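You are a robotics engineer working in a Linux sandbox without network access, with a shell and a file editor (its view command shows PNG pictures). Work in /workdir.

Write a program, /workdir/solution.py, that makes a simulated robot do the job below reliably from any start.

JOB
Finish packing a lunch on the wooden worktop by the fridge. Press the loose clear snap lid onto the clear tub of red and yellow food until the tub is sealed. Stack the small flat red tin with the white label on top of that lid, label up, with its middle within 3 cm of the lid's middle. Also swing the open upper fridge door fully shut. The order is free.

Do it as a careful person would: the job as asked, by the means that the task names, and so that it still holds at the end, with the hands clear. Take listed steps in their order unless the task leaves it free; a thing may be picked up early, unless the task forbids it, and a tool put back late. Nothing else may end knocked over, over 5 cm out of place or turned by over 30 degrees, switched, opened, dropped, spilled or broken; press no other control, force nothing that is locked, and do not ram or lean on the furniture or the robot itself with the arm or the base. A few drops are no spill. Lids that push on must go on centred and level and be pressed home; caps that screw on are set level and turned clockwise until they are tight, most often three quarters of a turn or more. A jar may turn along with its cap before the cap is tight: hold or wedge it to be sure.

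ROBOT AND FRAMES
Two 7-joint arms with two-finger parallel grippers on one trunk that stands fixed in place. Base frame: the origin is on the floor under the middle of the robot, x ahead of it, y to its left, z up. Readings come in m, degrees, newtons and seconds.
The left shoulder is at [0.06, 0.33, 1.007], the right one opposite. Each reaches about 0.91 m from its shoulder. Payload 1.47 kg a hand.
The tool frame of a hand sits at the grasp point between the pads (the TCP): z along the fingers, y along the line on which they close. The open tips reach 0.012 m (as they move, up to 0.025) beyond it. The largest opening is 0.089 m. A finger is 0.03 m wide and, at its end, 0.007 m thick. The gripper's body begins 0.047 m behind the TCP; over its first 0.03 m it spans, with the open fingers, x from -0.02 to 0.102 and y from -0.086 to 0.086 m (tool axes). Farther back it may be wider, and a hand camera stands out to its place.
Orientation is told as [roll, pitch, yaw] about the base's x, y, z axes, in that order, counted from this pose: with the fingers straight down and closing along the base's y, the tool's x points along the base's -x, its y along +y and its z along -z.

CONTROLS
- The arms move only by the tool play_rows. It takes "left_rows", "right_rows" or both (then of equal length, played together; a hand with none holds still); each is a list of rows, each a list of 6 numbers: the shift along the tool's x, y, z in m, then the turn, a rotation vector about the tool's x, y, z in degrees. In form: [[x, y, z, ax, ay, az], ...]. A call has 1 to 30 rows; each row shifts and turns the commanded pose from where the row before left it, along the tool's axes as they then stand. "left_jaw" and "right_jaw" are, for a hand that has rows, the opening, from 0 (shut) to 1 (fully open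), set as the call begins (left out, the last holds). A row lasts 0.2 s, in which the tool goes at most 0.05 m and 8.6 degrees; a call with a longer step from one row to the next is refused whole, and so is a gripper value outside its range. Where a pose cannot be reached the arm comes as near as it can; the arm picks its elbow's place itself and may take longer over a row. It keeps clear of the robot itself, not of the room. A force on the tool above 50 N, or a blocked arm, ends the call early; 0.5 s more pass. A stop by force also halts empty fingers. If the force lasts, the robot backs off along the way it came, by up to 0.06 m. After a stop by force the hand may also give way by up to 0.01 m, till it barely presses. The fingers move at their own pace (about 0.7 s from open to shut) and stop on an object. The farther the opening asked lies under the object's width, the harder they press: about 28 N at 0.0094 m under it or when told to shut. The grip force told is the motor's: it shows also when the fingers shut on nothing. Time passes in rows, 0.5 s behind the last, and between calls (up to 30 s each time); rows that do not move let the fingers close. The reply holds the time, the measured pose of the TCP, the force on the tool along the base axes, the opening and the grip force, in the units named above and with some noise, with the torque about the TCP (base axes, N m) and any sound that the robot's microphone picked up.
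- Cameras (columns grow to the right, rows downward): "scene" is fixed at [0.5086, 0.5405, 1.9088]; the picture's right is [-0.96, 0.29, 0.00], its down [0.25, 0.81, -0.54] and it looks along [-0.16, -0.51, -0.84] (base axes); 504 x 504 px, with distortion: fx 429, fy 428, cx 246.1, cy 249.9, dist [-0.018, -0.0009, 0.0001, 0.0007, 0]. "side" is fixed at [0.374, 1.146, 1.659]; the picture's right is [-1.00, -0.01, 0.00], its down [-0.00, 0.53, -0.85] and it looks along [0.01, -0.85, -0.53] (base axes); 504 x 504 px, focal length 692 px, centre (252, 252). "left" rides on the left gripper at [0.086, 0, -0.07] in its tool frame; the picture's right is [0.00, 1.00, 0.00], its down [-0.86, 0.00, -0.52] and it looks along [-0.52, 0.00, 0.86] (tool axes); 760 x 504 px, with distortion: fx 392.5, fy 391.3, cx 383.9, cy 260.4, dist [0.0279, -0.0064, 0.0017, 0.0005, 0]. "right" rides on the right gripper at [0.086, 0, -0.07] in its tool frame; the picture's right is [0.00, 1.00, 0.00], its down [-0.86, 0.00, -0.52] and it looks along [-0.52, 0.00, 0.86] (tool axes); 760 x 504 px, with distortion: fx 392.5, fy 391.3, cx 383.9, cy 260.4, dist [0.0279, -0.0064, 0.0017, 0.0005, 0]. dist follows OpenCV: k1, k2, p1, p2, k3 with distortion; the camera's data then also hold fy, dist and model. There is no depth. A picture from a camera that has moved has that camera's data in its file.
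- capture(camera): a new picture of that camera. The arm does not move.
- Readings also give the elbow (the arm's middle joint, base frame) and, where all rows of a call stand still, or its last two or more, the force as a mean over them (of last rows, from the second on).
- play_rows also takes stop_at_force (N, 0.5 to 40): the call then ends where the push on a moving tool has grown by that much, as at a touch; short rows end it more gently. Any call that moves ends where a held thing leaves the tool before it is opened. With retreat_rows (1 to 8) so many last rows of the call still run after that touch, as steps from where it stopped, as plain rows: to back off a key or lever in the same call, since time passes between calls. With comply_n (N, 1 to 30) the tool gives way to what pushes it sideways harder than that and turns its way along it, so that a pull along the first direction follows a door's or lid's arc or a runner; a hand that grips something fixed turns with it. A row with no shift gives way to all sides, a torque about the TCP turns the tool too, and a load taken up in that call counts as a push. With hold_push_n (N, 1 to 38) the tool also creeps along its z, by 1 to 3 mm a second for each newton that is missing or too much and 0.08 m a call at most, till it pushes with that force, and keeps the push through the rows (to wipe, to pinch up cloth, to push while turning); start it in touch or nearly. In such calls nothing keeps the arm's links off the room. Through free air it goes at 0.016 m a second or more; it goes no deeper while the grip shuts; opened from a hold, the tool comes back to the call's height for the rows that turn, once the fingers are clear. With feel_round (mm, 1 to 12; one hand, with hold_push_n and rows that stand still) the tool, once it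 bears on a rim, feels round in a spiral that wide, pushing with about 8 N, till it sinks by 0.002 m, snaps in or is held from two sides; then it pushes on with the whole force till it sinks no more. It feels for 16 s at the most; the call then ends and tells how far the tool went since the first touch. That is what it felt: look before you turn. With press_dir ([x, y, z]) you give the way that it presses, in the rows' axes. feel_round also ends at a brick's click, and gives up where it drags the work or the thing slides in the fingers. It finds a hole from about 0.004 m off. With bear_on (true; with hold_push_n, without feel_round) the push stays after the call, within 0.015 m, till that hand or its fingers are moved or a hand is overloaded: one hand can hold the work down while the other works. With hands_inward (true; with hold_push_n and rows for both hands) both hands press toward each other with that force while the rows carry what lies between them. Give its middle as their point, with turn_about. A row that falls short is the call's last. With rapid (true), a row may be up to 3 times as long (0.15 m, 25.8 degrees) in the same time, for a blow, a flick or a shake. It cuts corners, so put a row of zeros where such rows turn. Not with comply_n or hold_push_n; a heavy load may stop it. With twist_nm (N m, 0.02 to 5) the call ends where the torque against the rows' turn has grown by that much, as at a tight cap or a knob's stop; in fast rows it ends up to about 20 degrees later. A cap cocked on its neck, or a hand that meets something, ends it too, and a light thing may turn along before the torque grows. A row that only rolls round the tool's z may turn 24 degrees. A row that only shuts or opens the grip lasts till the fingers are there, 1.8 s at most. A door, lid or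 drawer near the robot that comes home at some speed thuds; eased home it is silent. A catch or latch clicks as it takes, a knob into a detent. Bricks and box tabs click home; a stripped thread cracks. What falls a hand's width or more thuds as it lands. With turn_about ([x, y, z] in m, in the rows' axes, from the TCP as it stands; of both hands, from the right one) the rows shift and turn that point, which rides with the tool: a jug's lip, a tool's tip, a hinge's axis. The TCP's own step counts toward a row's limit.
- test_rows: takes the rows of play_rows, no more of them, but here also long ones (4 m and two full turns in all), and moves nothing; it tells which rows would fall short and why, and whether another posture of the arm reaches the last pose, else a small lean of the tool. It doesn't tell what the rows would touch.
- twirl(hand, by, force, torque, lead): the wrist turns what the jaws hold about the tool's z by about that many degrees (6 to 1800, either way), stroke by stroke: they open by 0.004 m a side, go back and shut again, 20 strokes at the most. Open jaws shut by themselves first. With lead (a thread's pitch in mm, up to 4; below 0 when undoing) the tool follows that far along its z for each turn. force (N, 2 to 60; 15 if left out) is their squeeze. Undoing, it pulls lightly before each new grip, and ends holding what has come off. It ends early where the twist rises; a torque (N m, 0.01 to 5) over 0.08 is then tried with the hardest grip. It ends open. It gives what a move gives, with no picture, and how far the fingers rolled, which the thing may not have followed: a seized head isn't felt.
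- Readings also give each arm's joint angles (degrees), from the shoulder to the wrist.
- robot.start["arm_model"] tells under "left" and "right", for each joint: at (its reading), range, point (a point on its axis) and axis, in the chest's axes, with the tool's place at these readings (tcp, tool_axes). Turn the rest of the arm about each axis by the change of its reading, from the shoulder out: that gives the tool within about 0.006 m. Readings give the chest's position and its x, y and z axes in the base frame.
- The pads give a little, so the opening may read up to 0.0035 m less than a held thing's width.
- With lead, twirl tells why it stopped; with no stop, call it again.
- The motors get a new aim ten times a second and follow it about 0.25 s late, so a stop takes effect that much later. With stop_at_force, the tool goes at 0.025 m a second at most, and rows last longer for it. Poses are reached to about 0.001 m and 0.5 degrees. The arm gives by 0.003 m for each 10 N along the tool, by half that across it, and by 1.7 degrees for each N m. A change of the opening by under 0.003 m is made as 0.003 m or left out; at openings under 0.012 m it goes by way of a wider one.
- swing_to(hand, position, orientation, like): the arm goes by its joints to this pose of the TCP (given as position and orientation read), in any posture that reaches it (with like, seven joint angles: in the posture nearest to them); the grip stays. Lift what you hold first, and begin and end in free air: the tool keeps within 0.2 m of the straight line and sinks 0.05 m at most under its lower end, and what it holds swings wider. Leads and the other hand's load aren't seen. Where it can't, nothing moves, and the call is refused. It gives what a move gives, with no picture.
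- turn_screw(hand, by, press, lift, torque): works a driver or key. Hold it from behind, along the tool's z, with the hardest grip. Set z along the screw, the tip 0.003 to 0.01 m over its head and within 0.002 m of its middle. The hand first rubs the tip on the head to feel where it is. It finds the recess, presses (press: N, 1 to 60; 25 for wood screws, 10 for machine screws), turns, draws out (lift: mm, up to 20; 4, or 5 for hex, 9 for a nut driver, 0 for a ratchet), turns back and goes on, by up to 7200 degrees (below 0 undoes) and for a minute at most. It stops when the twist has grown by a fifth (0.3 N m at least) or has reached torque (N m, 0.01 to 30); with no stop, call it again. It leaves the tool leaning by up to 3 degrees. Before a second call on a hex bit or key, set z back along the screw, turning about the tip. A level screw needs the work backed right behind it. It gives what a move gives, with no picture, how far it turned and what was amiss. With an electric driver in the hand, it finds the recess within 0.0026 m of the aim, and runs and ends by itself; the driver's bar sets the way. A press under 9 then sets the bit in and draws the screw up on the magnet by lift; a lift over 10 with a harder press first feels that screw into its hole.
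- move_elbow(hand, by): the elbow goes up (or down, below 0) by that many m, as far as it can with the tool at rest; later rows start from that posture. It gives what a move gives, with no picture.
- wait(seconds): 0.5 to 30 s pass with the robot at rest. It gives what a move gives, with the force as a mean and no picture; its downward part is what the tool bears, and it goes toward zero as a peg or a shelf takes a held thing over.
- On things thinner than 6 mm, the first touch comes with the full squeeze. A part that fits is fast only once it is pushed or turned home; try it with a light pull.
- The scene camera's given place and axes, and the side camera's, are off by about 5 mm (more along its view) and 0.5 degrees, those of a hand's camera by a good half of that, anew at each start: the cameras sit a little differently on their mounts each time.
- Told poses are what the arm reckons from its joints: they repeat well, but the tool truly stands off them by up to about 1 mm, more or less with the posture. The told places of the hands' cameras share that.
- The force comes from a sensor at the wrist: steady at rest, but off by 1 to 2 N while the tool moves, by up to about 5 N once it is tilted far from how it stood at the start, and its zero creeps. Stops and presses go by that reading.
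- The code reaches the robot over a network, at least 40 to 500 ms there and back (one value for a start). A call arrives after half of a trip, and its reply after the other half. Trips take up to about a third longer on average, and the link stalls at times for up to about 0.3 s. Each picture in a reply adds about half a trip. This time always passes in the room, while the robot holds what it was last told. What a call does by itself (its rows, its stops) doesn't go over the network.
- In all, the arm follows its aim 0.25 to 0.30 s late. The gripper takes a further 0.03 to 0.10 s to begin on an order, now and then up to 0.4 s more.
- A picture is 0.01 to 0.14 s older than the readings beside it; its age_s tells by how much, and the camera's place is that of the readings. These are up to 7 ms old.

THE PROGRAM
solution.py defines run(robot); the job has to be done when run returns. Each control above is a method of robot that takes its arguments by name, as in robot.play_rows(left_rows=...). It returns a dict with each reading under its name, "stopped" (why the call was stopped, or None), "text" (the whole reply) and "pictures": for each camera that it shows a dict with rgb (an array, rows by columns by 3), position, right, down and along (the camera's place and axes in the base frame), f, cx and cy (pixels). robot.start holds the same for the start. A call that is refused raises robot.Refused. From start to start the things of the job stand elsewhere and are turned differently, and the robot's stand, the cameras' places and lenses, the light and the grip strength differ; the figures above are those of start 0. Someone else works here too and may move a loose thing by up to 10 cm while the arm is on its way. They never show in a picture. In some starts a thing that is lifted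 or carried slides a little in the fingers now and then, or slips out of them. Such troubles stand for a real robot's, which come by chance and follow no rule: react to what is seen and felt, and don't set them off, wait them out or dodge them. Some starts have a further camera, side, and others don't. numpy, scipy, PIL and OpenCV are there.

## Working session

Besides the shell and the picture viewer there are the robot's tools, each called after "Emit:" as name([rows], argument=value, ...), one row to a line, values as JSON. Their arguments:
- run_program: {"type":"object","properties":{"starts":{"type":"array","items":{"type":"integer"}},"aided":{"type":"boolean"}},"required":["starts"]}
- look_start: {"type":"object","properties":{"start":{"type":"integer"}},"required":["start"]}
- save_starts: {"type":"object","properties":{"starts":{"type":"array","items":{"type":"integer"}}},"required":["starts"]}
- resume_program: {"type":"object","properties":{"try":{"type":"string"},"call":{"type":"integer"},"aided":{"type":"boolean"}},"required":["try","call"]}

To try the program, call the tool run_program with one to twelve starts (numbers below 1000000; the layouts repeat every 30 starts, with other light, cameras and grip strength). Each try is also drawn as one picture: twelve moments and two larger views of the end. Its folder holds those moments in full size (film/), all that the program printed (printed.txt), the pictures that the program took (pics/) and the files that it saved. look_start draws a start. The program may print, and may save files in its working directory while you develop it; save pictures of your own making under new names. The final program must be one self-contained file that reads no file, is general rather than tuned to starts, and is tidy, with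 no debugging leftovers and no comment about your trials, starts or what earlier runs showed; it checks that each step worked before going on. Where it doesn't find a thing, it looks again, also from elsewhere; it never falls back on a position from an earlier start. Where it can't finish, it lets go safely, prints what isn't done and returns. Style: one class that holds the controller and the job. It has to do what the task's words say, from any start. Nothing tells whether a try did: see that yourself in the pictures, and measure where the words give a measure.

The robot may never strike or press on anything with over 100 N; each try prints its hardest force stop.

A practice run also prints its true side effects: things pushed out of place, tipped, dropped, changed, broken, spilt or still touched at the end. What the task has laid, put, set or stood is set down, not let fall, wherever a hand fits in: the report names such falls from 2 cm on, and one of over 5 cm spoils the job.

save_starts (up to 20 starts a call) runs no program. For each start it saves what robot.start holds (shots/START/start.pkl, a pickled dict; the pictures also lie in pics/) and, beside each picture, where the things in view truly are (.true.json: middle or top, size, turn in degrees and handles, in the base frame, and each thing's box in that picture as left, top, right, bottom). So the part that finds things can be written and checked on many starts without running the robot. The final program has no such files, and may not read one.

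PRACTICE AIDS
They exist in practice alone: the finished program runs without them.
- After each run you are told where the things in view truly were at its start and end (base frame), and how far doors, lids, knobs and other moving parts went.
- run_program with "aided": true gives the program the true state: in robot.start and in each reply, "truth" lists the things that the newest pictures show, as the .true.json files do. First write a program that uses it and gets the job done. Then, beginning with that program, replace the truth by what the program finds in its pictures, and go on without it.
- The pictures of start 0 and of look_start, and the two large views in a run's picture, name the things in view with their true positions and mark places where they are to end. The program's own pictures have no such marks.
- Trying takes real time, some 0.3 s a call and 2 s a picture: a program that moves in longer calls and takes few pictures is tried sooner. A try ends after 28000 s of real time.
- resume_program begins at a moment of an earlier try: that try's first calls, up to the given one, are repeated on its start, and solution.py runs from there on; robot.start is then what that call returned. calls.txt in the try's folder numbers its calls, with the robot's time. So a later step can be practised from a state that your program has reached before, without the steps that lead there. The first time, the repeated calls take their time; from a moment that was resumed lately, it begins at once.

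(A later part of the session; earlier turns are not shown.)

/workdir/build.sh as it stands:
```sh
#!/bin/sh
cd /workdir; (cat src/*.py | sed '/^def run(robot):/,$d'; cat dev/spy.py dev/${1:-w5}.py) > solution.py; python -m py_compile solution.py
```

```bash
cd /workdir && cat src/f_lid.py
```

```text
    # ------------------------------------------------------------- the lid

    @staticmethod
    def beside_lid(hand, lean, camera):
        """A hand's pose with its fingertips on the middle of the lid's side, counted from there."""
        pose = tool_pose([0, 0, 0, *lean, camera])
        tips = apply(pose, fingertips(LID_JAWS[hand]))
        rise = 0.002 - tips[:, 2].min()
        low = tips[tips[:, 2] + rise < 0.008]
        outward = LID_SIDE[hand] * low[:, 0]
        touch = low[outward < outward.min() + 0.0005].mean(0)
        return shift(-touch[0], -touch[1], rise) @ pose

    def rate_carry(self, start, end, half, ways=LID_WAYS):
        """The best hold for taking the lid from one pose to another, and its merit.

        The poses' x axes point from the right hand to the left, `half` away.
        """
        carry = [raised(start), start, start, raised(start), *between(raised(start), raised(end), 8), end, end, raised(end)]
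        apart = np.zeros(len(carry))
        apart[[0, 1, -2, -1]] = 0.007
        things = self.obstacles(without=("worktop", "lid", "tub"))
        tub = self.obstacles(only="tub")
        beside_tub = np.array([np.linalg.norm(pose[:2, 3] - self.things["tub"][:2, 3]) > 0.04 for pose in carry])
        choices = {}
        for hand in HANDS:
            holds = np.array([self.beside_lid(hand, *way) for way in ways[hand]])
            sides = np.array([pose @ shift(LID_SIDE[hand] * (half + gap)) for pose, gap in zip(carry, apart)])
            paths = sides[None] @ holds[:, None]
            postures, able = self.postures(hand, paths)
            if not able.any():
                return None, -np.inf
            body = self.body(hand, postures[able], LID_JAWS[hand])
            gap = np.min([self.room_gap(body, things), self.own_gap(hand, body) + 0.01,
                          np.where(beside_tub, self.room_gap(body, tub), 1),
                          self.room_gap(body[:, :, :-FINGER_SPHERES], self.obstacles(only="worktop"))], axis=0).min(1)
            usable = list(itertools.compress(ways[hand], able))
            effort = np.abs([lean for lean, _ in usable]) @ ([8e-4, 0] if hand == "left" else [0.5e-4, 2e-4])
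            choices[hand] = usable, holds[able], body, gap, effort
        (*_, body_l, gap_l, effort_l), (*_, body_r, gap_r, effort_r) = choices.values()
        gap = np.minimum(self.body_gap(body_l[:, None], body_r[None]).min(2) + 0.008, np.minimum.outer(gap_l, gap_r))
        merit = np.where(gap > 0, np.minimum(gap, 0.015) - np.add.outer(effort_l, effort_r), -np.inf)
        best = dict(zip(HANDS, np.unravel_index(merit.argmax(), merit.shape)))
        plan = dict(start=start, at=start, end=end, half=half,
                    ways={hand: [choices[hand][0][best[hand]]] for hand in HANDS},
                    holds={hand: choices[hand][1][best[hand]] for hand in HANDS})
        return plan, merit.max()

    def plan_carry(self, lid, end):
        """The best way to carry the lid between two poses, by its ends or by its sides."""
        best = None, -np.inf
        for quarter, flip in itertools.product(range(4), (0, 180)):
            first, last = lid @ turn("z", 90 * quarter), end @ turn("z", 90 * quarter + flip)
            if all(abs(wrap(yaw_of(pose) - 70)) < 100 for pose in (first, last)):
                plan, merit = self.rate_carry(first, last, SIZE["lid"][quarter % 2] / 2)
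                merit -= 2e-5 * abs(wrap(yaw_of(last) - yaw_of(first)))
                best = best_of([best, (plan, merit)])
        return best

    def crowding(self, lid):
        """How many spots of the lid, lying at a pose, would be off the worktop or close to another thing."""
        spots = apply(lid, np.mgrid[-0.085:0.085:7j, -0.057:0.057:5j, 0.005:0.005:1j].reshape(3, -1).T)
        off = (np.abs(apply(np.linalg.inv(self.worktop), spots)[:, :2]) > OUTLINE["worktop"][:2]).any(1)
        spheres = np.insert(spots, 3, 0.02, axis=1)[:, None]
        return np.sum(off | (self.room_gap(spheres, self.obstacles(without=("worktop", "lid")), 0) < 0))

    def plan_stopover(self):
        """The best carry to a free place nearby from which the tub is well within reach, and its merit."""
        lid, seat = self.things["lid"], self.things["tub"] @ shift(z=SEAT_HEIGHT)
        places = [self.worktop @ flat(*numbers)
                  for numbers in self.random.uniform([-0.13, -0.2, 0, 0], [0.1, 0.24, 0, 180], (1000, 4))]
        places = sorted(itertools.filterfalse(self.crowding, places), key=lambda place: np.linalg.norm(place[:2, 3] - lid[:2, 3]))
        best = None, -np.inf
        for place in places[:60]:
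            plan, merit = self.plan_carry(lid, place)
            if merit > best[1]:
                best = best_of([best, (plan, min(merit, self.plan_carry(place, seat)[1]))])
            if best[1] > 0.007:
                break
        return best

    def place_to_put_back(self, plan):
        """The free place nearest to the held lid's start at which the hands can set it down."""
        for offset in itertools.starmap(shift, NEARBY):
            if not self.crowding(offset @ self.things["lid"]):
                if self.rate_carry(plan["at"], offset @ plan["start"], plan["half"], plan["ways"])[1] > -0.005:
                    return offset @ plan["start"]
        return plan["start"]

    def plan_slide(self):
        """The shortest slide, never uphill, to a free place where both hands can take the lid."""
        lid = self.things["lid"]
        level = flat(*lid[:2, 3], WORKTOP_HEIGHT, yaw_of(lid))
        for offset in NEARBY[1:]:
            way = between(level, shift(*offset) @ level, 5)
            if (lid[:2, 2] @ offset >= 0 and not self.crowding(way[-1])
                    and max(map(self.crowding, way)) <= self.crowding(level) and self.plan_carry(way[-1], way[-1])[1] > 0):
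                return shift(*offset)
        raise Setback("no way was found to get at the lid")

    def lid_hands(self, plan, poses, apart=0.0):
        """Both hands' poses for the lid's poses."""
        return {hand: [pose @ shift(LID_SIDE[hand] * (plan["half"] + apart)) @ plan["holds"][hand] for pose in poses]
                for hand in HANDS}

    def squeeze(self):
        """How hard the hands press toward each other."""
        line = self.pose("left")[:3, 3] - self.pose("right")[:3, 3]
        return (self.force("left") - self.force("right")) @ line / np.linalg.norm(line) / 2

    def move_lid(self, plan, goal, squeeze=SQUEEZE, stride=0.012):
        """Takes the held lid a short way, making up what the squeeze lacks and turning the fork to bear evenly."""
        poses = between(plan["at"], goal, 2)
        due = {hand: pose for hand, (pose,) in self.lid_hands(plan, [plan["at"]]).items()}
        errors = {hand: (self.pose(hand) - due[hand])[:3, 3] @ plan["at"][:3, 0] for hand in HANDS}
        slack = errors["right"] - errors["left"]
        if abs(slack) > 0.006 or self.squeeze() - plan["idle"] < 1.5:
            raise Setback("the lid slipped out")
        roll = step_between(due["left"], self.pose("left"))[5] - TWIST_GIVE * self.state["left_wrist_torque"][2]
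        paths = self.lid_hands(plan, poses, GIVE * (self.squeeze() - plan["idle"] - squeeze))
        paths["left"] = [pose @ turn("z", roll) for pose in paths["left"]]
        paths["right"] = [shift(*(slack * lid[:3, 0])) @ pose for lid, pose in zip(poses, paths["right"])]
        if self.move(paths, stride=stride, rest=2):
            raise Setback("the lid met something on its way")
        plan["at"] = goal

    def take_lid(self, plan):
        """Brings the fingertips down on both sides of the lid and squeezes it between them."""
        start = plan["start"]
        self.move(self.lid_hands(plan, [start @ shift(z=0.02)], 0.007), stride=0.02)
        if self.move(self.lid_hands(plan, [start], 0.007), stride=0.005, stop_at_force=5):
            raise Setback("the fingers met something beside the lid")
        plan["idle"] = self.squeeze()
        self.move(self.lid_hands(plan, [start], 0.002), stride=0.003)
        still = [[0.0] * 6] * 10
        self.call("play_rows", left_rows=still, right_rows=still, hands_inward=True, hold_push_n=SQUEEZE)
        self.call("wait", seconds=0.5)
        # The fork's fingers tell where the lid now lies along the line of the squeeze.
        pushed = (np.linalg.inv(start) @ self.pose("left"))[0, 3] - plan["holds"]["left"][0, 3] - plan["half"]
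        span = (np.linalg.inv(start) @ (self.pose("left") - self.pose("right")))[0, 3]
        span -= (plan["holds"]["left"] - plan["holds"]["right"])[0, 3]
        if self.squeeze() - plan["idle"] < SQUEEZE / 2 or abs(span - 2 * plan["half"]) > 0.007:
            raise Setback("the lid was not caught between the hands")
        plan["start"] = plan["at"] = start @ shift(pushed)
        plan["holds"] = {hand: np.linalg.inv(plan["at"] @ shift(LID_SIDE[hand] * plan["half"])) @ self.pose(hand)
                         for hand in HANDS}

    def bring_lid_over(self, plan, place):
        """Raises the held lid, carries it level and lowers it to just above a place.

        The squeeze is eased on the way down, so that the lid will not spring aside when it is let go.
        """
        lifted, over = raised(plan["at"]), raised(place)
        count = max(np.linalg.norm(over[:2, 3] - lifted[:2, 3]) / 0.04, abs(wrap(yaw_of(over) - yaw_of(lifted))) / 9)
        for pose in between(plan["at"], lifted, 2) + between(lifted, over, int(count) + 1):
            self.move_lid(plan, pose)
        for height, share in ((0.022, 0.7), (0.009, 0.5)):
            self.move_lid(plan, shift(z=height) @ place, share * SQUEEZE, stride=0.008)

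    def release_lid(self, plan):
        """Takes any weight off the lid, parts the hands and raises them."""
        for _ in range(4):
            if max(self.force(hand)[2] for hand in HANDS) < 3:
                break
            self.move({hand: [shift(z=0.0015) @ self.pose(hand)] for hand in HANDS}, rest=2)
        line = np.r_[heading(yaw_of(plan["at"])), 0]
        apart = 0.006 + GIVE * max(self.squeeze(), 0)
        self.move({hand: [shift(*(LID_SIDE[hand] * apart * line)) @ self.pose(hand)] for hand in HANDS}, stride=0.003)
        self.move({hand: [shift(z=0.05) @ self.pose(hand)] for hand in HANDS}, stride=0.015)

    def tub_below(self):
        """Whether the tub is still under the held lid; if not, its new place is noted."""
        moved = self.food_shift(self.glance(*HANDS))
        if not moved.any() or not self.doubt("tub"):
            return True
        self.note(tub=shift(*moved) @ self.things["tub"])
        return False

    def carry_lid(self, plan):
        """Carries out a plan; if the tub has gone from under the lid, the lid is put back."""
        self.park("right")
        for hand, (ready,) in self.lid_hands(plan, [raised(plan["start"])], 0.007).items():
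            self.set_jaw(hand, LID_JAWS[hand])
            if not self.travel(hand, ready):
                raise Setback(f"the {hand} hand cannot get to the lid")
        if not self.still_there("lid", self.glance(*HANDS)):
            raise Setback("the lid has been moved")
        self.lid_handled = True
        try:
            self.take_lid(plan)
            end = plan["end"]
            self.bring_lid_over(plan, end)
            onto_tub = end[2, 3] > WORKTOP_HEIGHT + SEAT_HEIGHT / 2
            if onto_tub and not self.tub_below():
                end, onto_tub = self.place_to_put_back(plan), False
                self.bring_lid_over(plan, end)
            self.move_lid(plan, shift(z=0.004 if onto_tub else 0.001) @ end, SQUEEZE / 2, stride=0.004)
            self.note(lid=end @ turn("z", 90 * (plan["half"] < SIZE["lid"][0] / 2)))
        finally:
            self.release_lid(plan)
        self.park("right")

    def point_at_lid(self, spot):
        """Holds the shut left hand 0.05 over a spot on the lid's top; gives the TCP's height when it will touch."""
        lid = self.things["lid"]
        tcp = apply(lid, [*spot, SIZE["lid"][2]]) + tip_reach(0) * UP
        self.set_jaw("left", 0)
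        if not self.travel("left", *[tool_pose([*(tcp + 0.05 * UP), 0, 0, yaw_of(lid) + side]) for side in (0, 180, 90, 270)]):
            raise Setback("the left hand cannot get over the lid")
        return tcp[2]

    def slide_lid(self):
        """Drags a lid that leans on something, or that the hands cannot get at, to a free place."""
        lid, slide = self.things["lid"], self.plan_slide()
        self.point_at_lid(-0.035 * lid[2, :2] / max(np.linalg.norm(lid[2, :2]), 0.1))    # on its low side
        if self.lower("left", 0.02, 0.05):
            self.move({"left": [slide @ self.pose("left")]}, stride=0.002, hold_push_n=3)
        self.move({"left": [shift(z=0.08) @ self.pose("left")]}, stride=0.015)
        self.survey()

    def rub_lid(self, seated):
        """Slides the lid round under the fingertip, ever wider, until the TCP has sunk to `seated`."""
        middle = self.pose("left")
        radii = (0, 0.0025, 0.004, 0.0055, 0.007, 0.0085, 0.01)
        for inner, outer in zip(radii, radii[1:]):
            middle[2, 3] = self.pose("left")[2, 3]
            lap = [shift(*(radius * heading(30 * k))) @ middle for k, radius in enumerate(np.linspace(inner, outer, 13))]
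            self.move({"left": lap[1:]}, hold_push_n=3, rest=2)
            if self.pose("left")[2, 3] < seated:
                return

    def push_lid(self, idle):
        """Pushes ever harder till the lid snaps, giving way to sideways forces, then eases off the same way."""
        pushed = np.zeros(3)
        for _ in range(16):
            force = self.force("left") - idle
            if "snap" in self.heard or force[2] > PRESS - 1:
                break
            step = GIVE * np.r_[0.75 * force[:2], -1.1 * min(PRESS - force[2], 9)]
            pushed += step
            if self.move({"left": [shift(*step) @ self.pose("left")]}, rest=2):
                break
        self.move({"left": [shift(*-pushed) @ self.pose("left")]}, stride=0.004)

    def press_lid(self):
        """Seats the lid on the tub's rim and presses it home; tells whether it snapped on."""
        self.measure("lid")
        top = self.point_at_lid((0, 0))
        if not self.still_there("lid", self.glance("left")):
            raise Setback("the tub has been moved")
        idle, seated = self.force("left"), WORKTOP_HEIGHT + SEAT_HEIGHT + SIZE["lid"][2] + tip_reach(0) + 0.0005
        self.heard = ""
        touched = self.lower("left", 0.035, 0.025)
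        if touched:
            self.rub_lid(seated)
            self.note(lid=shift(z=self.pose("left")[2, 3] + 0.0005 - top) @ self.things["lid"])
            self.push_lid(idle)
        self.move({"left": [shift(z=0.05) @ self.pose("left")]}, stride=0.01)
        if not touched:
            raise Setback("the lid was not under the finger")
        return "snap" in self.heard

    def put_lid_on(self):
        """Gets the lid onto the tub, by way of a better place if need be."""
        for _ in range(5):
            plan, merit = None, -np.inf
            if self.covered():
                return
            if "lid" not in self.things or is_level(self.things["lid"]):
                self.measure("lid", "tub")
                plan, merit = self.plan_carry(self.things["lid"], self.things["tub"] @ shift(z=SEAT_HEIGHT))
                if merit < 0:
                    plan, merit = best_of([(plan, merit), self.plan_stopover()])
            if merit > -np.inf:
                self.carry_lid(plan)
            else:
                self.slide_lid()
        if not self.covered():
            raise Setback("the lid did not get onto the tub")

    def seal_tub(self):
        self.put_lid_on()
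        if not (self.press_lid() or self.press_lid()):
            self.measure("lid")
            plan, merit = self.plan_stopover()
            if merit > -np.inf:
                self.carry_lid(plan)
            raise Setback("the lid did not snap on")
```

```bash
cd /workdir && cat src/g_tin.py; cat dev/w5.py dev/spy.py dev/w10.py
```

```text
    # ------------------------------------------------------------- the tin

    @staticmethod
    def astride_tin(quarter, lean):
        """A hand's pose with its fingers low on two sides of the tin, counted from the tin's foot."""
        width = SIZE["tin"][1 - quarter % 2]
        pose = turn("z", 90 * quarter) @ tool_pose([0, 0, 0, lean, 0, 0])
        pads = apply(pose, [0, 0, tip_reach(width) - 0.01])
        return shift(-pads[0], -pads[1], 0.004 - apply(pose, fingertips(width))[:, 2].min()) @ pose

    def plan_tin(self):
        """The best hand and hold for taking the tin onto the lid."""
        tin = self.things["tin"]
        middle = apply(self.things["lid"], [0, 0, SIZE["lid"][2]])
        boxes = self.obstacles(without=("worktop", "tin"))
        leans, spins = (0, 12, -12, 24, -24, 36, -36), (0, 30, -30, 60, -60)
        carries = [[raised(tin), tin @ shift(z=0.02), tin, raised(tin)] + between(raised(tin), raised(end), 5) + [end]
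                   for end in (flat(*middle, yaw_of(tin) + spin) for spin in spins)]
        best, best_merit = None, -np.inf
        for hand, quarter in itertools.product(HANDS, range(4)):
            width = SIZE["tin"][1 - quarter % 2]
            holds = np.array([self.astride_tin(quarter, lean) for lean in leans])
            paths = np.concatenate(np.array(carries)[None] @ holds[:, None, None])
            postures, able = self.postures(hand, paths)
            body = self.body(hand, postures, width + TIN_PLAY)
            gap = np.min([self.room_gap(body[:, :-1], boxes).min(1),
                          self.own_gap(hand, body).min(1) + 0.01,
                          self.room_gap(body[:, :, :-FINGER_SPHERES], self.obstacles()).min(1)], axis=0)
            effort = np.add.outer(1.5e-4 * np.abs(leans), 1e-5 * np.abs(spins)).ravel()
            effort += 0.002 * (quarter % 2) + 0.003 * (hand == "right")
            merit = np.where(able & (gap > -0.004), np.minimum(gap, 0.012) - effort, -np.inf)
            if merit.max() > best_merit:
                lean, spin = divmod(merit.argmax(), len(spins))
                best = dict(hand=hand, width=width, hold=holds[lean], yaw=yaw_of(tin) + spins[spin])
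                best_merit = merit.max()
        if best is None:
            raise Setback("no way was found to take the tin")
        return best

    def holds_tin(self, plan):
        return abs(self.state[plan["hand"] + "_opening"] - plan["width"]) < 0.005

    def take_tin(self, plan):
        hand, tin = plan["hand"], self.things["tin"]
        self.park(HANDS[hand == "left"])
        self.set_jaw(hand, plan["width"] + TIN_PLAY)
        if not self.travel(hand, raised(tin) @ plan["hold"]):
            raise Setback(f"the {hand} hand cannot get to the tin")
        if not self.still_there("tin", [self.capture(hand)], within=0.006):
            raise Setback("the tin has been moved")
        self.move({hand: [tin @ shift(z=0.035) @ plan["hold"]]}, stride=0.015)
        if self.move({hand: [tin @ plan["hold"]]}, stride=0.005, stop_at_force=5):
            raise Setback("the fingers met something beside the tin")
        self.move({hand: [self.pose(hand)]}, jaws={hand: plan["width"] - 0.012}, rest=5)
        if not self.holds_tin(plan):
            raise Setback("the tin was not caught")

    def bring_tin_over(self, plan, place):
        """Raises the held tin and carries it level until it hangs over a place."""
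        hand = plan["hand"]
        lifted = raised(self.pose(hand) @ np.linalg.inv(plan["hold"]))
        for poses in ([lifted], between(lifted, raised(place), 5)):
            stopped = self.move({hand: [pose @ plan["hold"] for pose in poses]}, stride=0.015)
            if stopped or not self.holds_tin(plan):
                raise Setback("the tin slipped out")

    def carry_tin(self, plan):
        """Takes the held tin over the lid's middle, following the lid if it is moved; or back, if the lid is lost."""
        for _ in range(3):
            place = flat(*apply(self.things["lid"], [0, 0, SIZE["lid"][2]]), plan["yaw"])
            self.bring_tin_over(plan, place)
            try:
                if self.still_there("lid", self.glance(plan["hand"]), within=0.016):
                    return place
            except Setback:
                if not self.doubt("lid"):
                    return place
                break
        self.bring_tin_over(plan, self.things["tin"])
        raise Setback("the tub is no longer where it was")

    def release_tin(self, plan):
        """Sets the tin down, if it is still held, opens the hand and raises it."""
        hand = plan["hand"]
        if self.holds_tin(plan):
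            self.lower(hand, 0, (self.pose(hand) @ np.linalg.inv(plan["hold"]))[2, 3] - WORKTOP_HEIGHT + 0.003)
        self.set_jaw(hand, plan["width"] + TIN_PLAY)
        self.move({hand: [shift(z=0.06) @ self.pose(hand)]}, stride=0.012)

    def tin_stacked(self):
        lid, tin = self.things["lid"], self.things["tin"]
        return tin[2, 3] > lid[2, 3] and np.linalg.norm(tin[:2, 3] - lid[:2, 3]) < 0.02

    def stack_tin(self):
        if not self.covered():
            raise Setback("the sealed tub was not found")
        self.measure("lid", "tin")
        if not self.tin_stacked():
            plan = self.plan_tin()
            try:
                self.take_tin(plan)
                self.note(tin=self.carry_tin(plan))
            finally:
                self.release_tin(plan)
            self.park("right")
        self.measure("tin", "lid")
        if not self.tin_stacked():
            raise Setback("the tin is not in the lid's middle")

    # ------------------------------------------------------------- the job

    def attempt(self, task, step, tries):
        """Runs a step until it works, looking everything over again after each setback."""
        for left in reversed(range(tries)):
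            try:
                if self.worktop is None:
                    self.find_worktop()
                if not self.surveyed:
                    self.survey()
                step()
                return True
            except (Setback, self.robot.Refused) as trouble:
                self.surveyed = False
                print(f"{'Setback' if left else 'NOT DONE'} ({task}): {trouble}")
        return False

    def run(self):
        self.attempt("shut the fridge door", self.shut_door, 3)
        if self.attempt("seal the tub", self.seal_tub, 5):
            self.attempt("stack the tin", self.stack_tin, 5)
        else:
            print("NOT DONE (stack the tin): the tub is not sealed")
        if self.worktop is not None:
            for hand in HANDS:
                self.park(hand)


def run(robot):
    LunchPacker(robot).run()
def run(robot):
    r,s=spy(robot); t0=time.time()
    old=s.plan_tin
    def pt():
        q=old(); r.note('   # tin plan',q['hand'],q['width'],tool_numbers(q['hold'])[3:].round()); return q
    s.plan_tin=pt
    try: s.run()
    finally:
        r.note('END real %.0f s'%(time.time()-t0))
        pickle.dump(dict(start=dict(robot.start),log=r.log,truth=r.T),open('data.pkl','wb'))


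import pickle,time,traceback
class Spy:
    def __init__(s,robot): s.r=robot; s.start=robot.start; s.Refused=robot.Refused; s.log=[]; s.T={t['name']:t for t in robot.start.get('truth') or []}; s.f=open('log.txt','w'); s.n=0; s.p=None
    def note(s,*a): print(*a,file=s.f,flush=True)
    def __getattr__(s,k):
        def f(**a):
            import sys
            who='>'.join(x.name for x in traceback.extract_stack()[:-1] if x.name not in ('call','run','f','<module>','<listcomp>','wrapped') and x.filename==traceback.extract_stack()[-1].filename)
            s.n+=1
            try: o=getattr(s.r,k)(**a)
            except s.Refused as e: s.note(s.n,who,k,'REFUSED',e); raise
            for t in o.get('truth') or []: s.T[t['name']]=t
            if k=='capture':
                c=a['camera']; p=dict(o['pictures'][c]); p['rgb']=cv2.imencode('.png',p['rgb'])[1]
                p.update(camera=c,tag=who,n=s.n,joints={h:s.p.joints(h) for h in HANDS},opening={h:s.p.state[h+'_opening'] for h in HANDS},grip={h:s.p.state[h+'_grasp_force'] for h in HANDS},tool={h:s.p.pose(h) for h in HANDS},truth=dict(s.T),things=dict(s.p.things),worktop=s.p.worktop,mount=dict(s.p.mount)); s.log.append(p)
                s.note(s.n,who,c,*['%s %s %s t%s %s'%(n,t['centre'],t.get('yaw'),t.get('tilt'),t.get('foot_top_z')) for n,t in s.T.items() if n in ('lid','food tub','tea tin')])
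            else:
                hs=[h for h in HANDS if h+'_rows' in a or a.get('hand')==h or k=='wait']
                s.note(s.n,'t%.0f'%o['t'],who,k,{x:y for x,y in a.items() if x in('stop_at_force','hold_push_n')} or '',*['%s %s F%s o%.4f'%(h[0],o[h+'_position'],o[h+'_contact_force'],o[h+'_opening']) for h in hs],o['stopped'] or '',o.get('heard') or '', ('dq %.0f'%np.abs(np.array(o[a['hand']+'_joint angles'])-a['like']).max()) if k=='swing_to' else '')
            return o
        return f
def spy(robot):
    np.set_printoptions(precision=4,suppress=True,linewidth=200)
    r=Spy(robot); s=LunchPacker(r); r.p=s
    def wrapf(name,show):
        old=getattr(s,name)
        def wrapped(*a,**k):
            v=old(*a,**k); r.note('   #',name,show(a,v)); return v
        setattr(s,name,wrapped)
    wrapf('search',lambda a,v:'%s %s %.1f score %.2f'%(a[0],v[0][:3,3],yaw_of(v[0]),v[1]))
    wrapf('refine',lambda a,v:' '.join('%s %s %.1f c%.2f'%(n,p[:3,3],yaw_of(p),v[1][n]) for n,p in v[0].items()))
    wrapf('see_door',lambda a,v:v)
    old=s.carry_lid
    def wrapped(p): r.note('   # plan half',p['half'],'psi %.0f>%.0f'%(yaw_of(p['start']),yaw_of(p['end'])),p['end'][:3,3],*[tool_numbers(p['holds'][h])[3:].round() for h in HANDS]); return old(p)
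    s.carry_lid=wrapped
    return r,s
TN={'lid':'lid','tub':'food tub','tin':'tea tin','roll':'bin bag roll','caddy':'caddy lid'}
def from_truth(r,s):
    s.capture('scene'); T=r.T; piv=T['fridge door']['pivot']
    s.worktop=flat(piv[0],piv[1],.9,45)@shift(-HINGE[0],-HINGE[1]); s.door_angle=T['fridge door']['now']
    s.things={n:flat(*T[TN[n]]['centre'][:2],T[TN[n]]['foot_top_z'][0] if n=='lid' else .9,T[TN[n]]['yaw']) for n in TN if TN[n] in T}
def restore(s):
    s.worktop=np.array([[0.7063311387430457, -0.7078815737409414, 0.0, 0.515720318023136], [0.7078815737409414, 0.7063311387430457, 0.0, 0.29994088070257163], [0.0, 0.0, 0.9999999999999999, 0.9], [0.0, 0.0, 0.0, 1.0]])
    s.things={k:np.array(v) for k,v in {'lid': [[0.7029088749234276, -0.7112799122384107, 0.0, 0.33185167499117396], [0.7112799122384106, 0.7029088749234276, 0.0, 0.3324192136107451], [0.0, 0.0, 0.9999999999999998, 0.9], [0.0, 0.0, 0.0, 1.0]], 'tub': [[-0.6097974219024729, -0.7925573192148927, 0.0, 0.4525554546026022], [0.7925573192148928, -0.609797421902473, 0.0, 0.20058595113675096], [0.0, 0.0, 1.0, 0.9], [0.0, 0.0, 0.0, 1.0]], 'tin': [[0.1946322762675803, -0.9808762801877209, 0.0, 0.5991555413652843], [0.980876280187721, 0.19463227626758034, 0.0, 0.09506264902446578], [0.0, 0.0, 0.9999999999999999, 0.9], [0.0, 0.0, 0.0, 1.0]], 'roll': [[-0.7123493515724921, -0.701825050361021, 0.0, 0.629], [0.701825050361021, -0.7123493515724921, 0.0, 0.36400000000000005], [0.0, 0.0, 1.0, 0.9], [0.0, 0.0, 0.0, 1.0]], 'caddy': [[0.7169154584750933, -0.6971601146074311, 0.0, 0.749], [0.6971601146074311, 0.7169154584750933, 0.0, 0.21700000000000003], [0.0, 0.0, 0.9999999999999999, 0.9], [0.0, 0.0, 0.0, 1.0]]}.items()}
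    s.mount={k:np.array(v) for k,v in {'left': [0.0006843874453002187, 0.0024952009300243665, -0.0027632635177007505, 0.11027028104845303, -0.027535711017184578, -0.1215186962816502], 'right': [0.0, 0.0, 0.0, 0.0, 0.0, 0.0], 'scene': [-0.0017133358135400516, 0.002917049870949194, 0.011110760166803265, 0.16249733924405152, -0.25528677758167506, -0.270963413825197], 'side': [0.0, 0.0, 0.0, 0.0, 0.0, 0.0]}.items()}
    s.door_angle=0.0; s.surveyed=True
def run(robot):
    r,s=spy(robot); restore(s); s.surveyed=False; s.lid_handled=True
    try: s.attempt('seal',s.seal_tub,3)
    finally: pickle.dump(dict(start=dict(robot.start),log=r.log,truth=r.T),open('data.pkl','wb'))
```

```bash
cd /workdir && ./build.sh w5 && cat dev/rep.py dev/lg.sh
```

```text
import sys,glob,re
for f in sorted(glob.glob('/workdir/runs/'+sys.argv[1]+'/log.txt')):
    L=open(f).read().split('\n'); out=[]
    for i,l in enumerate(L):
        if '# plan' in l: out.append('plan h'+l.split()[3]+' '+l.split()[5])
        if 'food_shift' in l: out.append('food '+' '.join('%.0f'%(1e3*float(x)) for x in re.findall(r'-?\d+\.\d*',l)))
        if 'press_lid>capture' in l:
            t=re.search(r'food tub \[(.*?)\] (\S+)',l); d=re.search(r' lid \[(.*?)\] (\S+) t(\d+)',l)
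            a=[float(x) for x in t[1].split(',')]; b=[float(x) for x in d[1].split(',')]
            out.append('off %.0f %.0f t%s'%(1e3*(b[0]-a[0]),1e3*(b[1]-a[1]),d[3]))
        if 'press_lid>lower' in l and 'stop_at' in l or 'rub_lid' in l: out.append(('rub' if 'rub_lid' in l else 'z')+'%.1f'%(1e3*float(re.search(r'l \[.*?, .*?, (.*?)\]',l)[1])-982.8))
        if 'snap' in l: out.append('SNAP'+re.search(r'F\[.*?, .*?, (.*?)\]',l)[1])
        if 'survey>look>capture' in l and (not out or out[-1]!='survey'): out.append('survey')
        if 'END' in l: out.append(l[9:])
        if 'REFUSED' in l: out.append('REFUSED')
    print(f.split('/')[-2],*out,sep=' | ')
#!/bin/sh
# lg.sh run from to : compact log without swings
awk -v a=$2 -v b=$3 '{ if ($1 ~ /^[0-9]+$/) n=$1; if (n>=a && n<=b) print }' /workdir/runs/$1/log.txt | grep -v 'swing_to  *[lr] .*o0.[0-9]*   dq' | sed 's/attempt>//; s/seal_tub>//; s/stack_tin>//; s/carry_lid>//; s/>move play_rows//; s/food tub/tub/; s/tea tin/tin/; s/ \[0.9, 0.9[0-9]*\]//g; s/, /,/g; s/stopped in row/STOP/; s/>capture//; s/: the force on the tool changed.*//' | cut -c1-${4:-170}
```

Emit:
run_program(starts=[133,134,135,136,137,138], aided=true)

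```text
start 133: the program ran to its end; ended at 381 s after 231 calls; force stops 0; side effects: none; picture: runs/035_start133/film.png
truly, at the start (base frame, m): fridge door middle [0.669, -0.622, 1.262], turned to 35.0 degrees (shut 0.0, open 112.0); food tub middle [0.53, 0.133, 0.927], turned 138.0 degrees; tea tin middle [0.694, 0.085, 0.913], turned 37.0 degrees; lid middle [0.332, 0.332, 0.905], turned 45.0 degrees
truly, at the end (base frame, m): fridge door middle [0.734, -0.493, 1.262], turned to 6.0 degrees (shut 0.0, open 112.0); food tub middle [0.522, 0.189, 0.927], turned 139.0 degrees; tea tin middle [0.523, 0.19, 0.97], turned 36.0 degrees; lid middle [0.522, 0.189, 0.952], turned -42.0 degrees; bin bag roll middle [0.67, 0.358, 0.922], turned 135.0 degrees
truly, parts that move: fridge door turns from 0 (shut) to 112 (open) degrees: 35 at the start, 6 to 35 on the way, 6 at the end; minute timer knob turns from 0 (shut) to 300 (open) degrees: 0 at the start, 0 to 0 on the way, 0 at the end; warming drawer knob turns from 0 (shut) to 80 (open) degrees: 0 at the start, 0 to 0 on the way, 0 at the end
Setback (shut the fridge door): the open door was not found
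Setback (shut the fridge door): the open door was not found
NOT DONE (shut the fridge door): the open door was not found

start 134: the program ran to its end; ended at 353 s after 208 calls; force stops 0; side effects: none; picture: runs/035_start134/film.png
truly, at the start (base frame, m): fridge door middle [0.669, -0.693, 1.262], turned to 35.0 degrees (shut 0.0, open 112.0); food tub middle [0.523, 0.163, 0.927], turned -48.0 degrees; tea tin middle [0.634, 0.027, 0.913], turned 102.0 degrees; lid middle [0.332, 0.262, 0.905], turned 45.0 degrees
truly, at the end (base frame, m): fridge door middle [0.755, -0.542, 1.262], turned to 0.0 degrees (shut 0.0, open 112.0); food tub middle [0.467, 0.157, 0.927], turned -48.0 degrees; tea tin middle [0.468, 0.156, 0.97], turned 102.0 degrees; lid middle [0.467, 0.157, 0.952], turned 133.0 degrees; bin bag roll middle [0.634, 0.285, 0.922], turned 135.0 degrees
truly, parts that move: fridge door turns from 0 (shut) to 112 (open) degrees: 35 at the start, -0 to 35 on the way, 0 at the end; utensil unit middle drawer slides from 0 (shut) to 384 (open) mm: 0 at the start, 0 to 0 on the way, 0 at the end

start 135: the program ran to its end; ended at 241 s after 132 calls; force stops 0; side effects: none; picture: runs/035_start135/film.png
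truly, at the start (base frame, m): fridge door middle [0.634, -0.587, 1.262], turned to 35.0 degrees (shut 0.0, open 112.0); food tub middle [0.444, 0.318, 0.927], turned -138.0 degrees; tea tin middle [0.612, 0.112, 0.913], turned -134.0 degrees; lid middle [0.297, 0.368, 0.905], turned 45.0 degrees; caddy lid middle [0.692, 0.284, 0.968], turned 45.0 degrees
truly, at the end (base frame, m): fridge door middle [0.72, -0.436, 1.262], turned to -0.0 degrees (shut 0.0, open 112.0); food tub middle [0.444, 0.317, 0.927], turned -138.0 degrees; tea tin middle [0.444, 0.317, 0.97], turned -134.0 degrees; lid middle [0.444, 0.317, 0.952], turned 42.0 degrees; bin bag roll middle [0.564, 0.426, 0.922], turned 135.0 degrees; caddy lid middle [0.692, 0.284, 0.968], turned 45.0 degrees; tea bag caddy middle [0.692, 0.284, 0.931], turned 45.0 degrees; utensil unit top drawer middle [0.469, 0.381, 0.767], slid to 0.0 (shut 0.0, open 0.384)
truly, parts that move: fridge door turns from 0 (shut) to 112 (open) degrees: 35 at the start, -0 to 35 on the way, -0 at the end; utensil unit top drawer slides from 0 (shut) to 384 (open) mm: 0 at the start, 0 to 0 on the way, 0 at the end; minute timer knob turns from 0 (shut) to 300 (open) degrees: 0 at the start, 0 to 0 on the way, 0 at the end; contact grill dial turns from 0 (shut) to 160 (open) degrees: 0 at the start, 0 to 0 on the way, 0 at the end; warming drawer knob turns from 0 (shut) to 80 (open) degrees: -0 at the start, -0 to -0 on the way, -0 at the end; grill knob turns from 0 (shut) to 160 (open) degrees: -0 at the start, -0 to -0 on the way, -0 at the end; utensil unit middle drawer slides from 0 (shut) to 384 (open) mm: 0 at the start, 0 to 0 on the way, 0 at the end; contact grill lid turns from 0 (shut) to 98 (open) degrees: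 -0 at the start, -0 to -0 on the way, -0 at the end

start 136: the program ran to its end; ended at 224 s after 129 calls; force stops 0; side effects: none; picture: runs/035_start136/film.png
truly, at the start (base frame, m): fridge door middle [0.669, -0.622, 1.262], turned to 35.0 degrees (shut 0.0, open 112.0); food tub middle [0.491, 0.269, 0.927], turned -145.0 degrees; tea tin middle [0.663, 0.156, 0.913], turned 157.0 degrees; lid middle [0.332, 0.332, 0.905], turned 45.0 degrees; caddy lid middle [0.726, 0.25, 0.968], turned 45.0 degrees
truly, at the end (base frame, m): fridge door middle [0.755, -0.471, 1.262], turned to 0.0 degrees (shut 0.0, open 112.0); food tub middle [0.492, 0.269, 0.927], turned -145.0 degrees; tea tin middle [0.494, 0.27, 0.97], turned 157.0 degrees; lid middle [0.492, 0.269, 0.952], turned 34.0 degrees; bin bag roll middle [0.598, 0.392, 0.922], turned 135.0 degrees; caddy lid middle [0.726, 0.25, 0.968], turned 45.0 degrees; utensil unit top drawer middle [0.505, 0.346, 0.767], slid to 0.0 (shut 0.0, open 0.384); tea bag caddy middle [0.726, 0.25, 0.931], turned 45.0 degrees
truly, parts that move: fridge door turns from 0 (shut) to 112 (open) degrees: 35 at the start, -0 to 35 on the way, 0 at the end; utensil unit top drawer slides from 0 (shut) to 384 (open) mm: 0 at the start, 0 to 0 on the way, 0 at the end; minute timer knob turns from 0 (shut) to 300 (open) degrees: 0 at the start, 0 to 0 on the way, 0 at the end; warming drawer knob turns from 0 (shut) to 80 (open) degrees: -0 at the start, -0 to -0 on the way, -0 at the end; utensil unit middle drawer slides from 0 (shut) to 384 (open) mm: 0 at the start, 0 to 0 on the way, 0 at the end

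start 137: the program ran to its end; ended at 368 s after 200 calls; force stops 0; side effects: none; picture: runs/035_start137/film.png
truly, at the start (base frame, m): fridge door middle [0.669, -0.622, 1.262], turned to 35.0 degrees (shut 0.0, open 112.0); food tub middle [0.516, 0.242, 0.927], turned -150.0 degrees; tea tin middle [0.635, 0.024, 0.913], turned 81.0 degrees; lid middle [0.332, 0.332, 0.905], turned 45.0 degrees
truly, at the end (base frame, m): fridge door middle [0.755, -0.471, 1.262], turned to 0.0 degrees (shut 0.0, open 112.0); food tub middle [0.52, 0.234, 0.927], turned -149.0 degrees; tea tin middle [0.521, 0.233, 0.97], turned 82.0 degrees; lid middle [0.52, 0.234, 0.952], turned 30.0 degrees; bin bag roll middle [0.621, 0.369, 0.922], turned 135.0 degrees; utensil unit top drawer middle [0.505, 0.346, 0.767], slid to 0.0 (shut 0.0, open 0.384); caddy lid middle [0.748, 0.228, 0.968], turned 45.0 degrees
truly, parts that move: fridge door turns from 0 (shut) to 112 (open) degrees: 35 at the start, -0 to 35 on the way, 0 at the end; utensil unit top drawer slides from 0 (shut) to 384 (open) mm: 0 at the start, 0 to 0 on the way, 0 at the end; warming drawer knob turns from 0 (shut) to 80 (open) degrees: -0 at the start, -0 to -0 on the way, -0 at the end; utensil unit middle drawer slides from 0 (shut) to 384 (open) mm: 0 at the start, 0 to 0 on the way, 0 at the end; contact grill lid turns from 0 (shut) to 98 (open) degrees: -0 at the start, -0 to -0 on the way, -0 at the end

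start 138: the program ran to its end; ended at 318 s after 191 calls; force stops 0; side effects: none; picture: runs/035_start138/film.png
truly, at the start (base frame, m): fridge door middle [0.669, -0.622, 1.262], turned to 35.0 degrees (shut 0.0, open 112.0); food tub middle [0.525, 0.176, 0.927], turned 16.0 degrees; tea tin middle [0.573, -0.005, 0.913], turned -156.0 degrees; lid middle [0.332, 0.332, 0.905], turned 45.0 degrees
truly, at the end (base frame, m): fridge door middle [0.755, -0.471, 1.262], turned to 0.0 degrees (shut 0.0, open 112.0); food tub middle [0.459, 0.213, 0.927], turned 17.0 degrees; tea tin middle [0.462, 0.211, 0.97], turned -157.0 degrees; lid middle [0.459, 0.213, 0.952], turned 17.0 degrees; bin bag roll middle [0.615, 0.303, 0.922], turned 135.0 degrees; utensil unit top drawer middle [0.505, 0.346, 0.767], slid to 0.0 (shut 0.0, open 0.384)
truly, parts that move: fridge door turns from 0 (shut) to 112 (open) degrees: 35 at the start, -0 to 35 on the way, 0 at the end; utensil unit top drawer slides from 0 (shut) to 384 (open) mm: 0 at the start, 0 to 0 on the way, 0 at the end; minute timer knob turns from 0 (shut) to 300 (open) degrees: 0 at the start, 0 to 0 on the way, 0 at the end; utensil unit middle drawer slides from 0 (shut) to 384 (open) mm: 0 at the start, 0 to 0 on the way, 0 at the end; warming drawer knob turns from 0 (shut) to 80 (open) degrees: 0 at the start, 0 to 0 on the way, 0 at the end
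```

```bash
cd /workdir; python dev/rep.py '035*'; dev/lg.sh 035_start133 1 40 220
```

```text
035_start133 | survey | plan h0.062 135>48 | plan h0.062 134>49 | z-0.1 | rub-0.1 | SNAP29.4 | 865 s
035_start134 | survey | plan h0.09 45>132 | plan h0.09 46>132 | z-0.5 | rub-0.7 | SNAP30.1 | 820 s
035_start135 | survey | REFUSED | plan h0.09 45>42 | z-0.4 | rub-0.3 | SNAP26.3 | 518 s
035_start136 | survey | plan h0.09 45>35 | z-0.2 | rub-0.7 | SNAP19.3 | 505 s
035_start137 | survey | plan h0.09 45>30 | plan h0.09 45>30 | z-0.2 | rub-0.2 | SNAP22.9 | 830 s
035_start138 | survey | plan h0.062 135>107 | plan h0.09 45>17 | z-0.3 | rub-0.3 | SNAP18.1 | 748 s
4 t11 survey>look>set_jaw  l [0.3829,0.082,1.21] F[-0.1,-0.1,0.0] o0.0000   
6 survey>look left tub [0.53,0.133,0.927] 138.0 t0 tin [0.694,0.085,0.913] 37.0 t0 lid [0.332,0.332,0.905] 45.0 t0
8 survey>look left tub [0.53,0.133,0.927] 138.0 t0 tin [0.694,0.085,0.913] 37.0 t0 lid [0.332,0.332,0.905] 45.0 t0
11 survey>look left tub [0.53,0.133,0.927] 138.0 t0 tin [0.694,0.085,0.913] 37.0 t0 lid [0.332,0.332,0.905] 45.0 t0
   # search worktop [0.518 0.298 0.9  ] 45.5 score 0.41
   # search lid [0.329 0.331 0.9  ] 44.0 score 0.54
   # search tub [0.53  0.133 0.9  ] 137.0 score 0.55
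   # search tin [0.692 0.082 0.9  ] 36.5 score 0.38
   # search roll [0.668 0.367 0.9  ] 138.0 score 0.80
   # search caddy [0.791 0.22  0.9  ] 140.0 score 0.39
   # refine lid [0.3322 0.3331 0.9   ] 44.6 c0.98 tub [0.5291 0.1324 0.9   ] 137.3 c1.00 tin [0.6914 0.0857 0.9   ] 36.4 c0.77 worktop [0.5161 0.2988 0.9   ] 44.7 c0.87
12 survey>find_things>align_scene scene tub [0.53,0.133,0.927] 138.0 t0 tin [0.694,0.085,0.913] 37.0 t0 lid [0.332,0.332,0.905] 45.0 t0
   # search worktop [0.5221 0.2988 0.9   ] 45.5 score 0.36
   # refine lid [0.3321 0.3332 0.9   ] 44.7 c0.99 tub [0.5292 0.1323 0.9   ] 137.2 c1.00 tin [0.6922 0.0847 0.9   ] 36.0 c0.81 worktop [0.5161 0.2987 0.9   ] 44.7 c0.88
14 shut_door>see_door><genexpr>>look left tub [0.53,0.133,0.927] 138.0 t0 tin [0.694,0.085,0.913] 37.0 t0 lid [0.332,0.332,0.905] 45.0 t0
17 shut_door>see_door><genexpr>>look left tub [0.53,0.133,0.927] 138.0 t0 tin [0.694,0.085,0.913] 37.0 t0 lid [0.332,0.332,0.905] 45.0 t0
   # see_door None
22 survey>look left tub [0.53,0.133,0.927] 138.0 t0 tin [0.694,0.085,0.913] 37.0 t0 lid [0.332,0.332,0.905] 45.0 t0
24 survey>look left tub [0.53,0.133,0.927] 138.0 t0 tin [0.694,0.085,0.913] 37.0 t0 lid [0.332,0.332,0.905] 45.0 t0
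27 survey>look left tub [0.53,0.133,0.927] 138.0 t0 tin [0.694,0.085,0.913] 37.0 t0 lid [0.332,0.332,0.905] 45.0 t0
   # search worktop [0.5161 0.2988 0.9   ] 45.5 score 0.44
   # search lid [0.3301 0.3318 0.9   ] 44.0 score 0.60
   # search tub [0.5281 0.1338 0.9   ] 137.0 score 0.83
   # search tin [0.6921 0.0858 0.9   ] 36.5 score 0.72
   # search roll [0.6721 0.3618 0.9   ] 135.4 score 0.88
   # search caddy [0.7921 0.2148 0.9   ] 44.2 score 0.56
   # refine lid [0.332  0.3331 0.9   ] 44.8 c0.99 tub [0.5291 0.1322 0.9   ] 137.5 c0.99 tin [0.6916 0.0856 0.9   ] 36.4 c0.82 worktop [0.5162 0.2987 0.9   ] 44.7 c0.88
28 survey>find_things>align_scene scene tub [0.53,0.133,0.927] 138.0 t0 tin [0.694,0.085,0.913] 37.0 t0 lid [0.332,0.332,0.905] 45.0 t0
   # search worktop [0.5162 0.2987 0.9   ] 45.5 score 0.36
   # refine lid [0.332  0.3331 0.9   ] 44.8 c1.00 tub [0.5292 0.1322 0.9   ] 137.4 c0.99 tin [0.6921 0.0849 0.9   ] 36.5 c1.00 worktop [0.5162 0.2987 0.9   ] 44.7 c0.89
30 shut_door>see_door><genexpr>>look left tub [0.53,0.133,0.927] 138.0 t0 tin [0.694,0.085,0.913] 37.0 t0 lid [0.332,0.332,0.905] 45.0 t0
33 shut_door>see_door><genexpr>>look left tub [0.53,0.133,0.927] 138.0 t0 tin [0.694,0.085,0.913] 37.0 t0 lid [0.332,0.332,0.905] 45.0 t0
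   # see_door None
38 survey>look left tub [0.53,0.133,0.927] 138.0 t0 tin [0.694,0.085,0.913] 37.0 t0 lid [0.332,0.332,0.905] 45.0 t0
40 survey>look left tub [0.53,0.133,0.927] 138.0 t0 tin [0.694,0.085,0.913] 37.0 t0 lid [0.332,0.332,0.905] 45.0 t0
```

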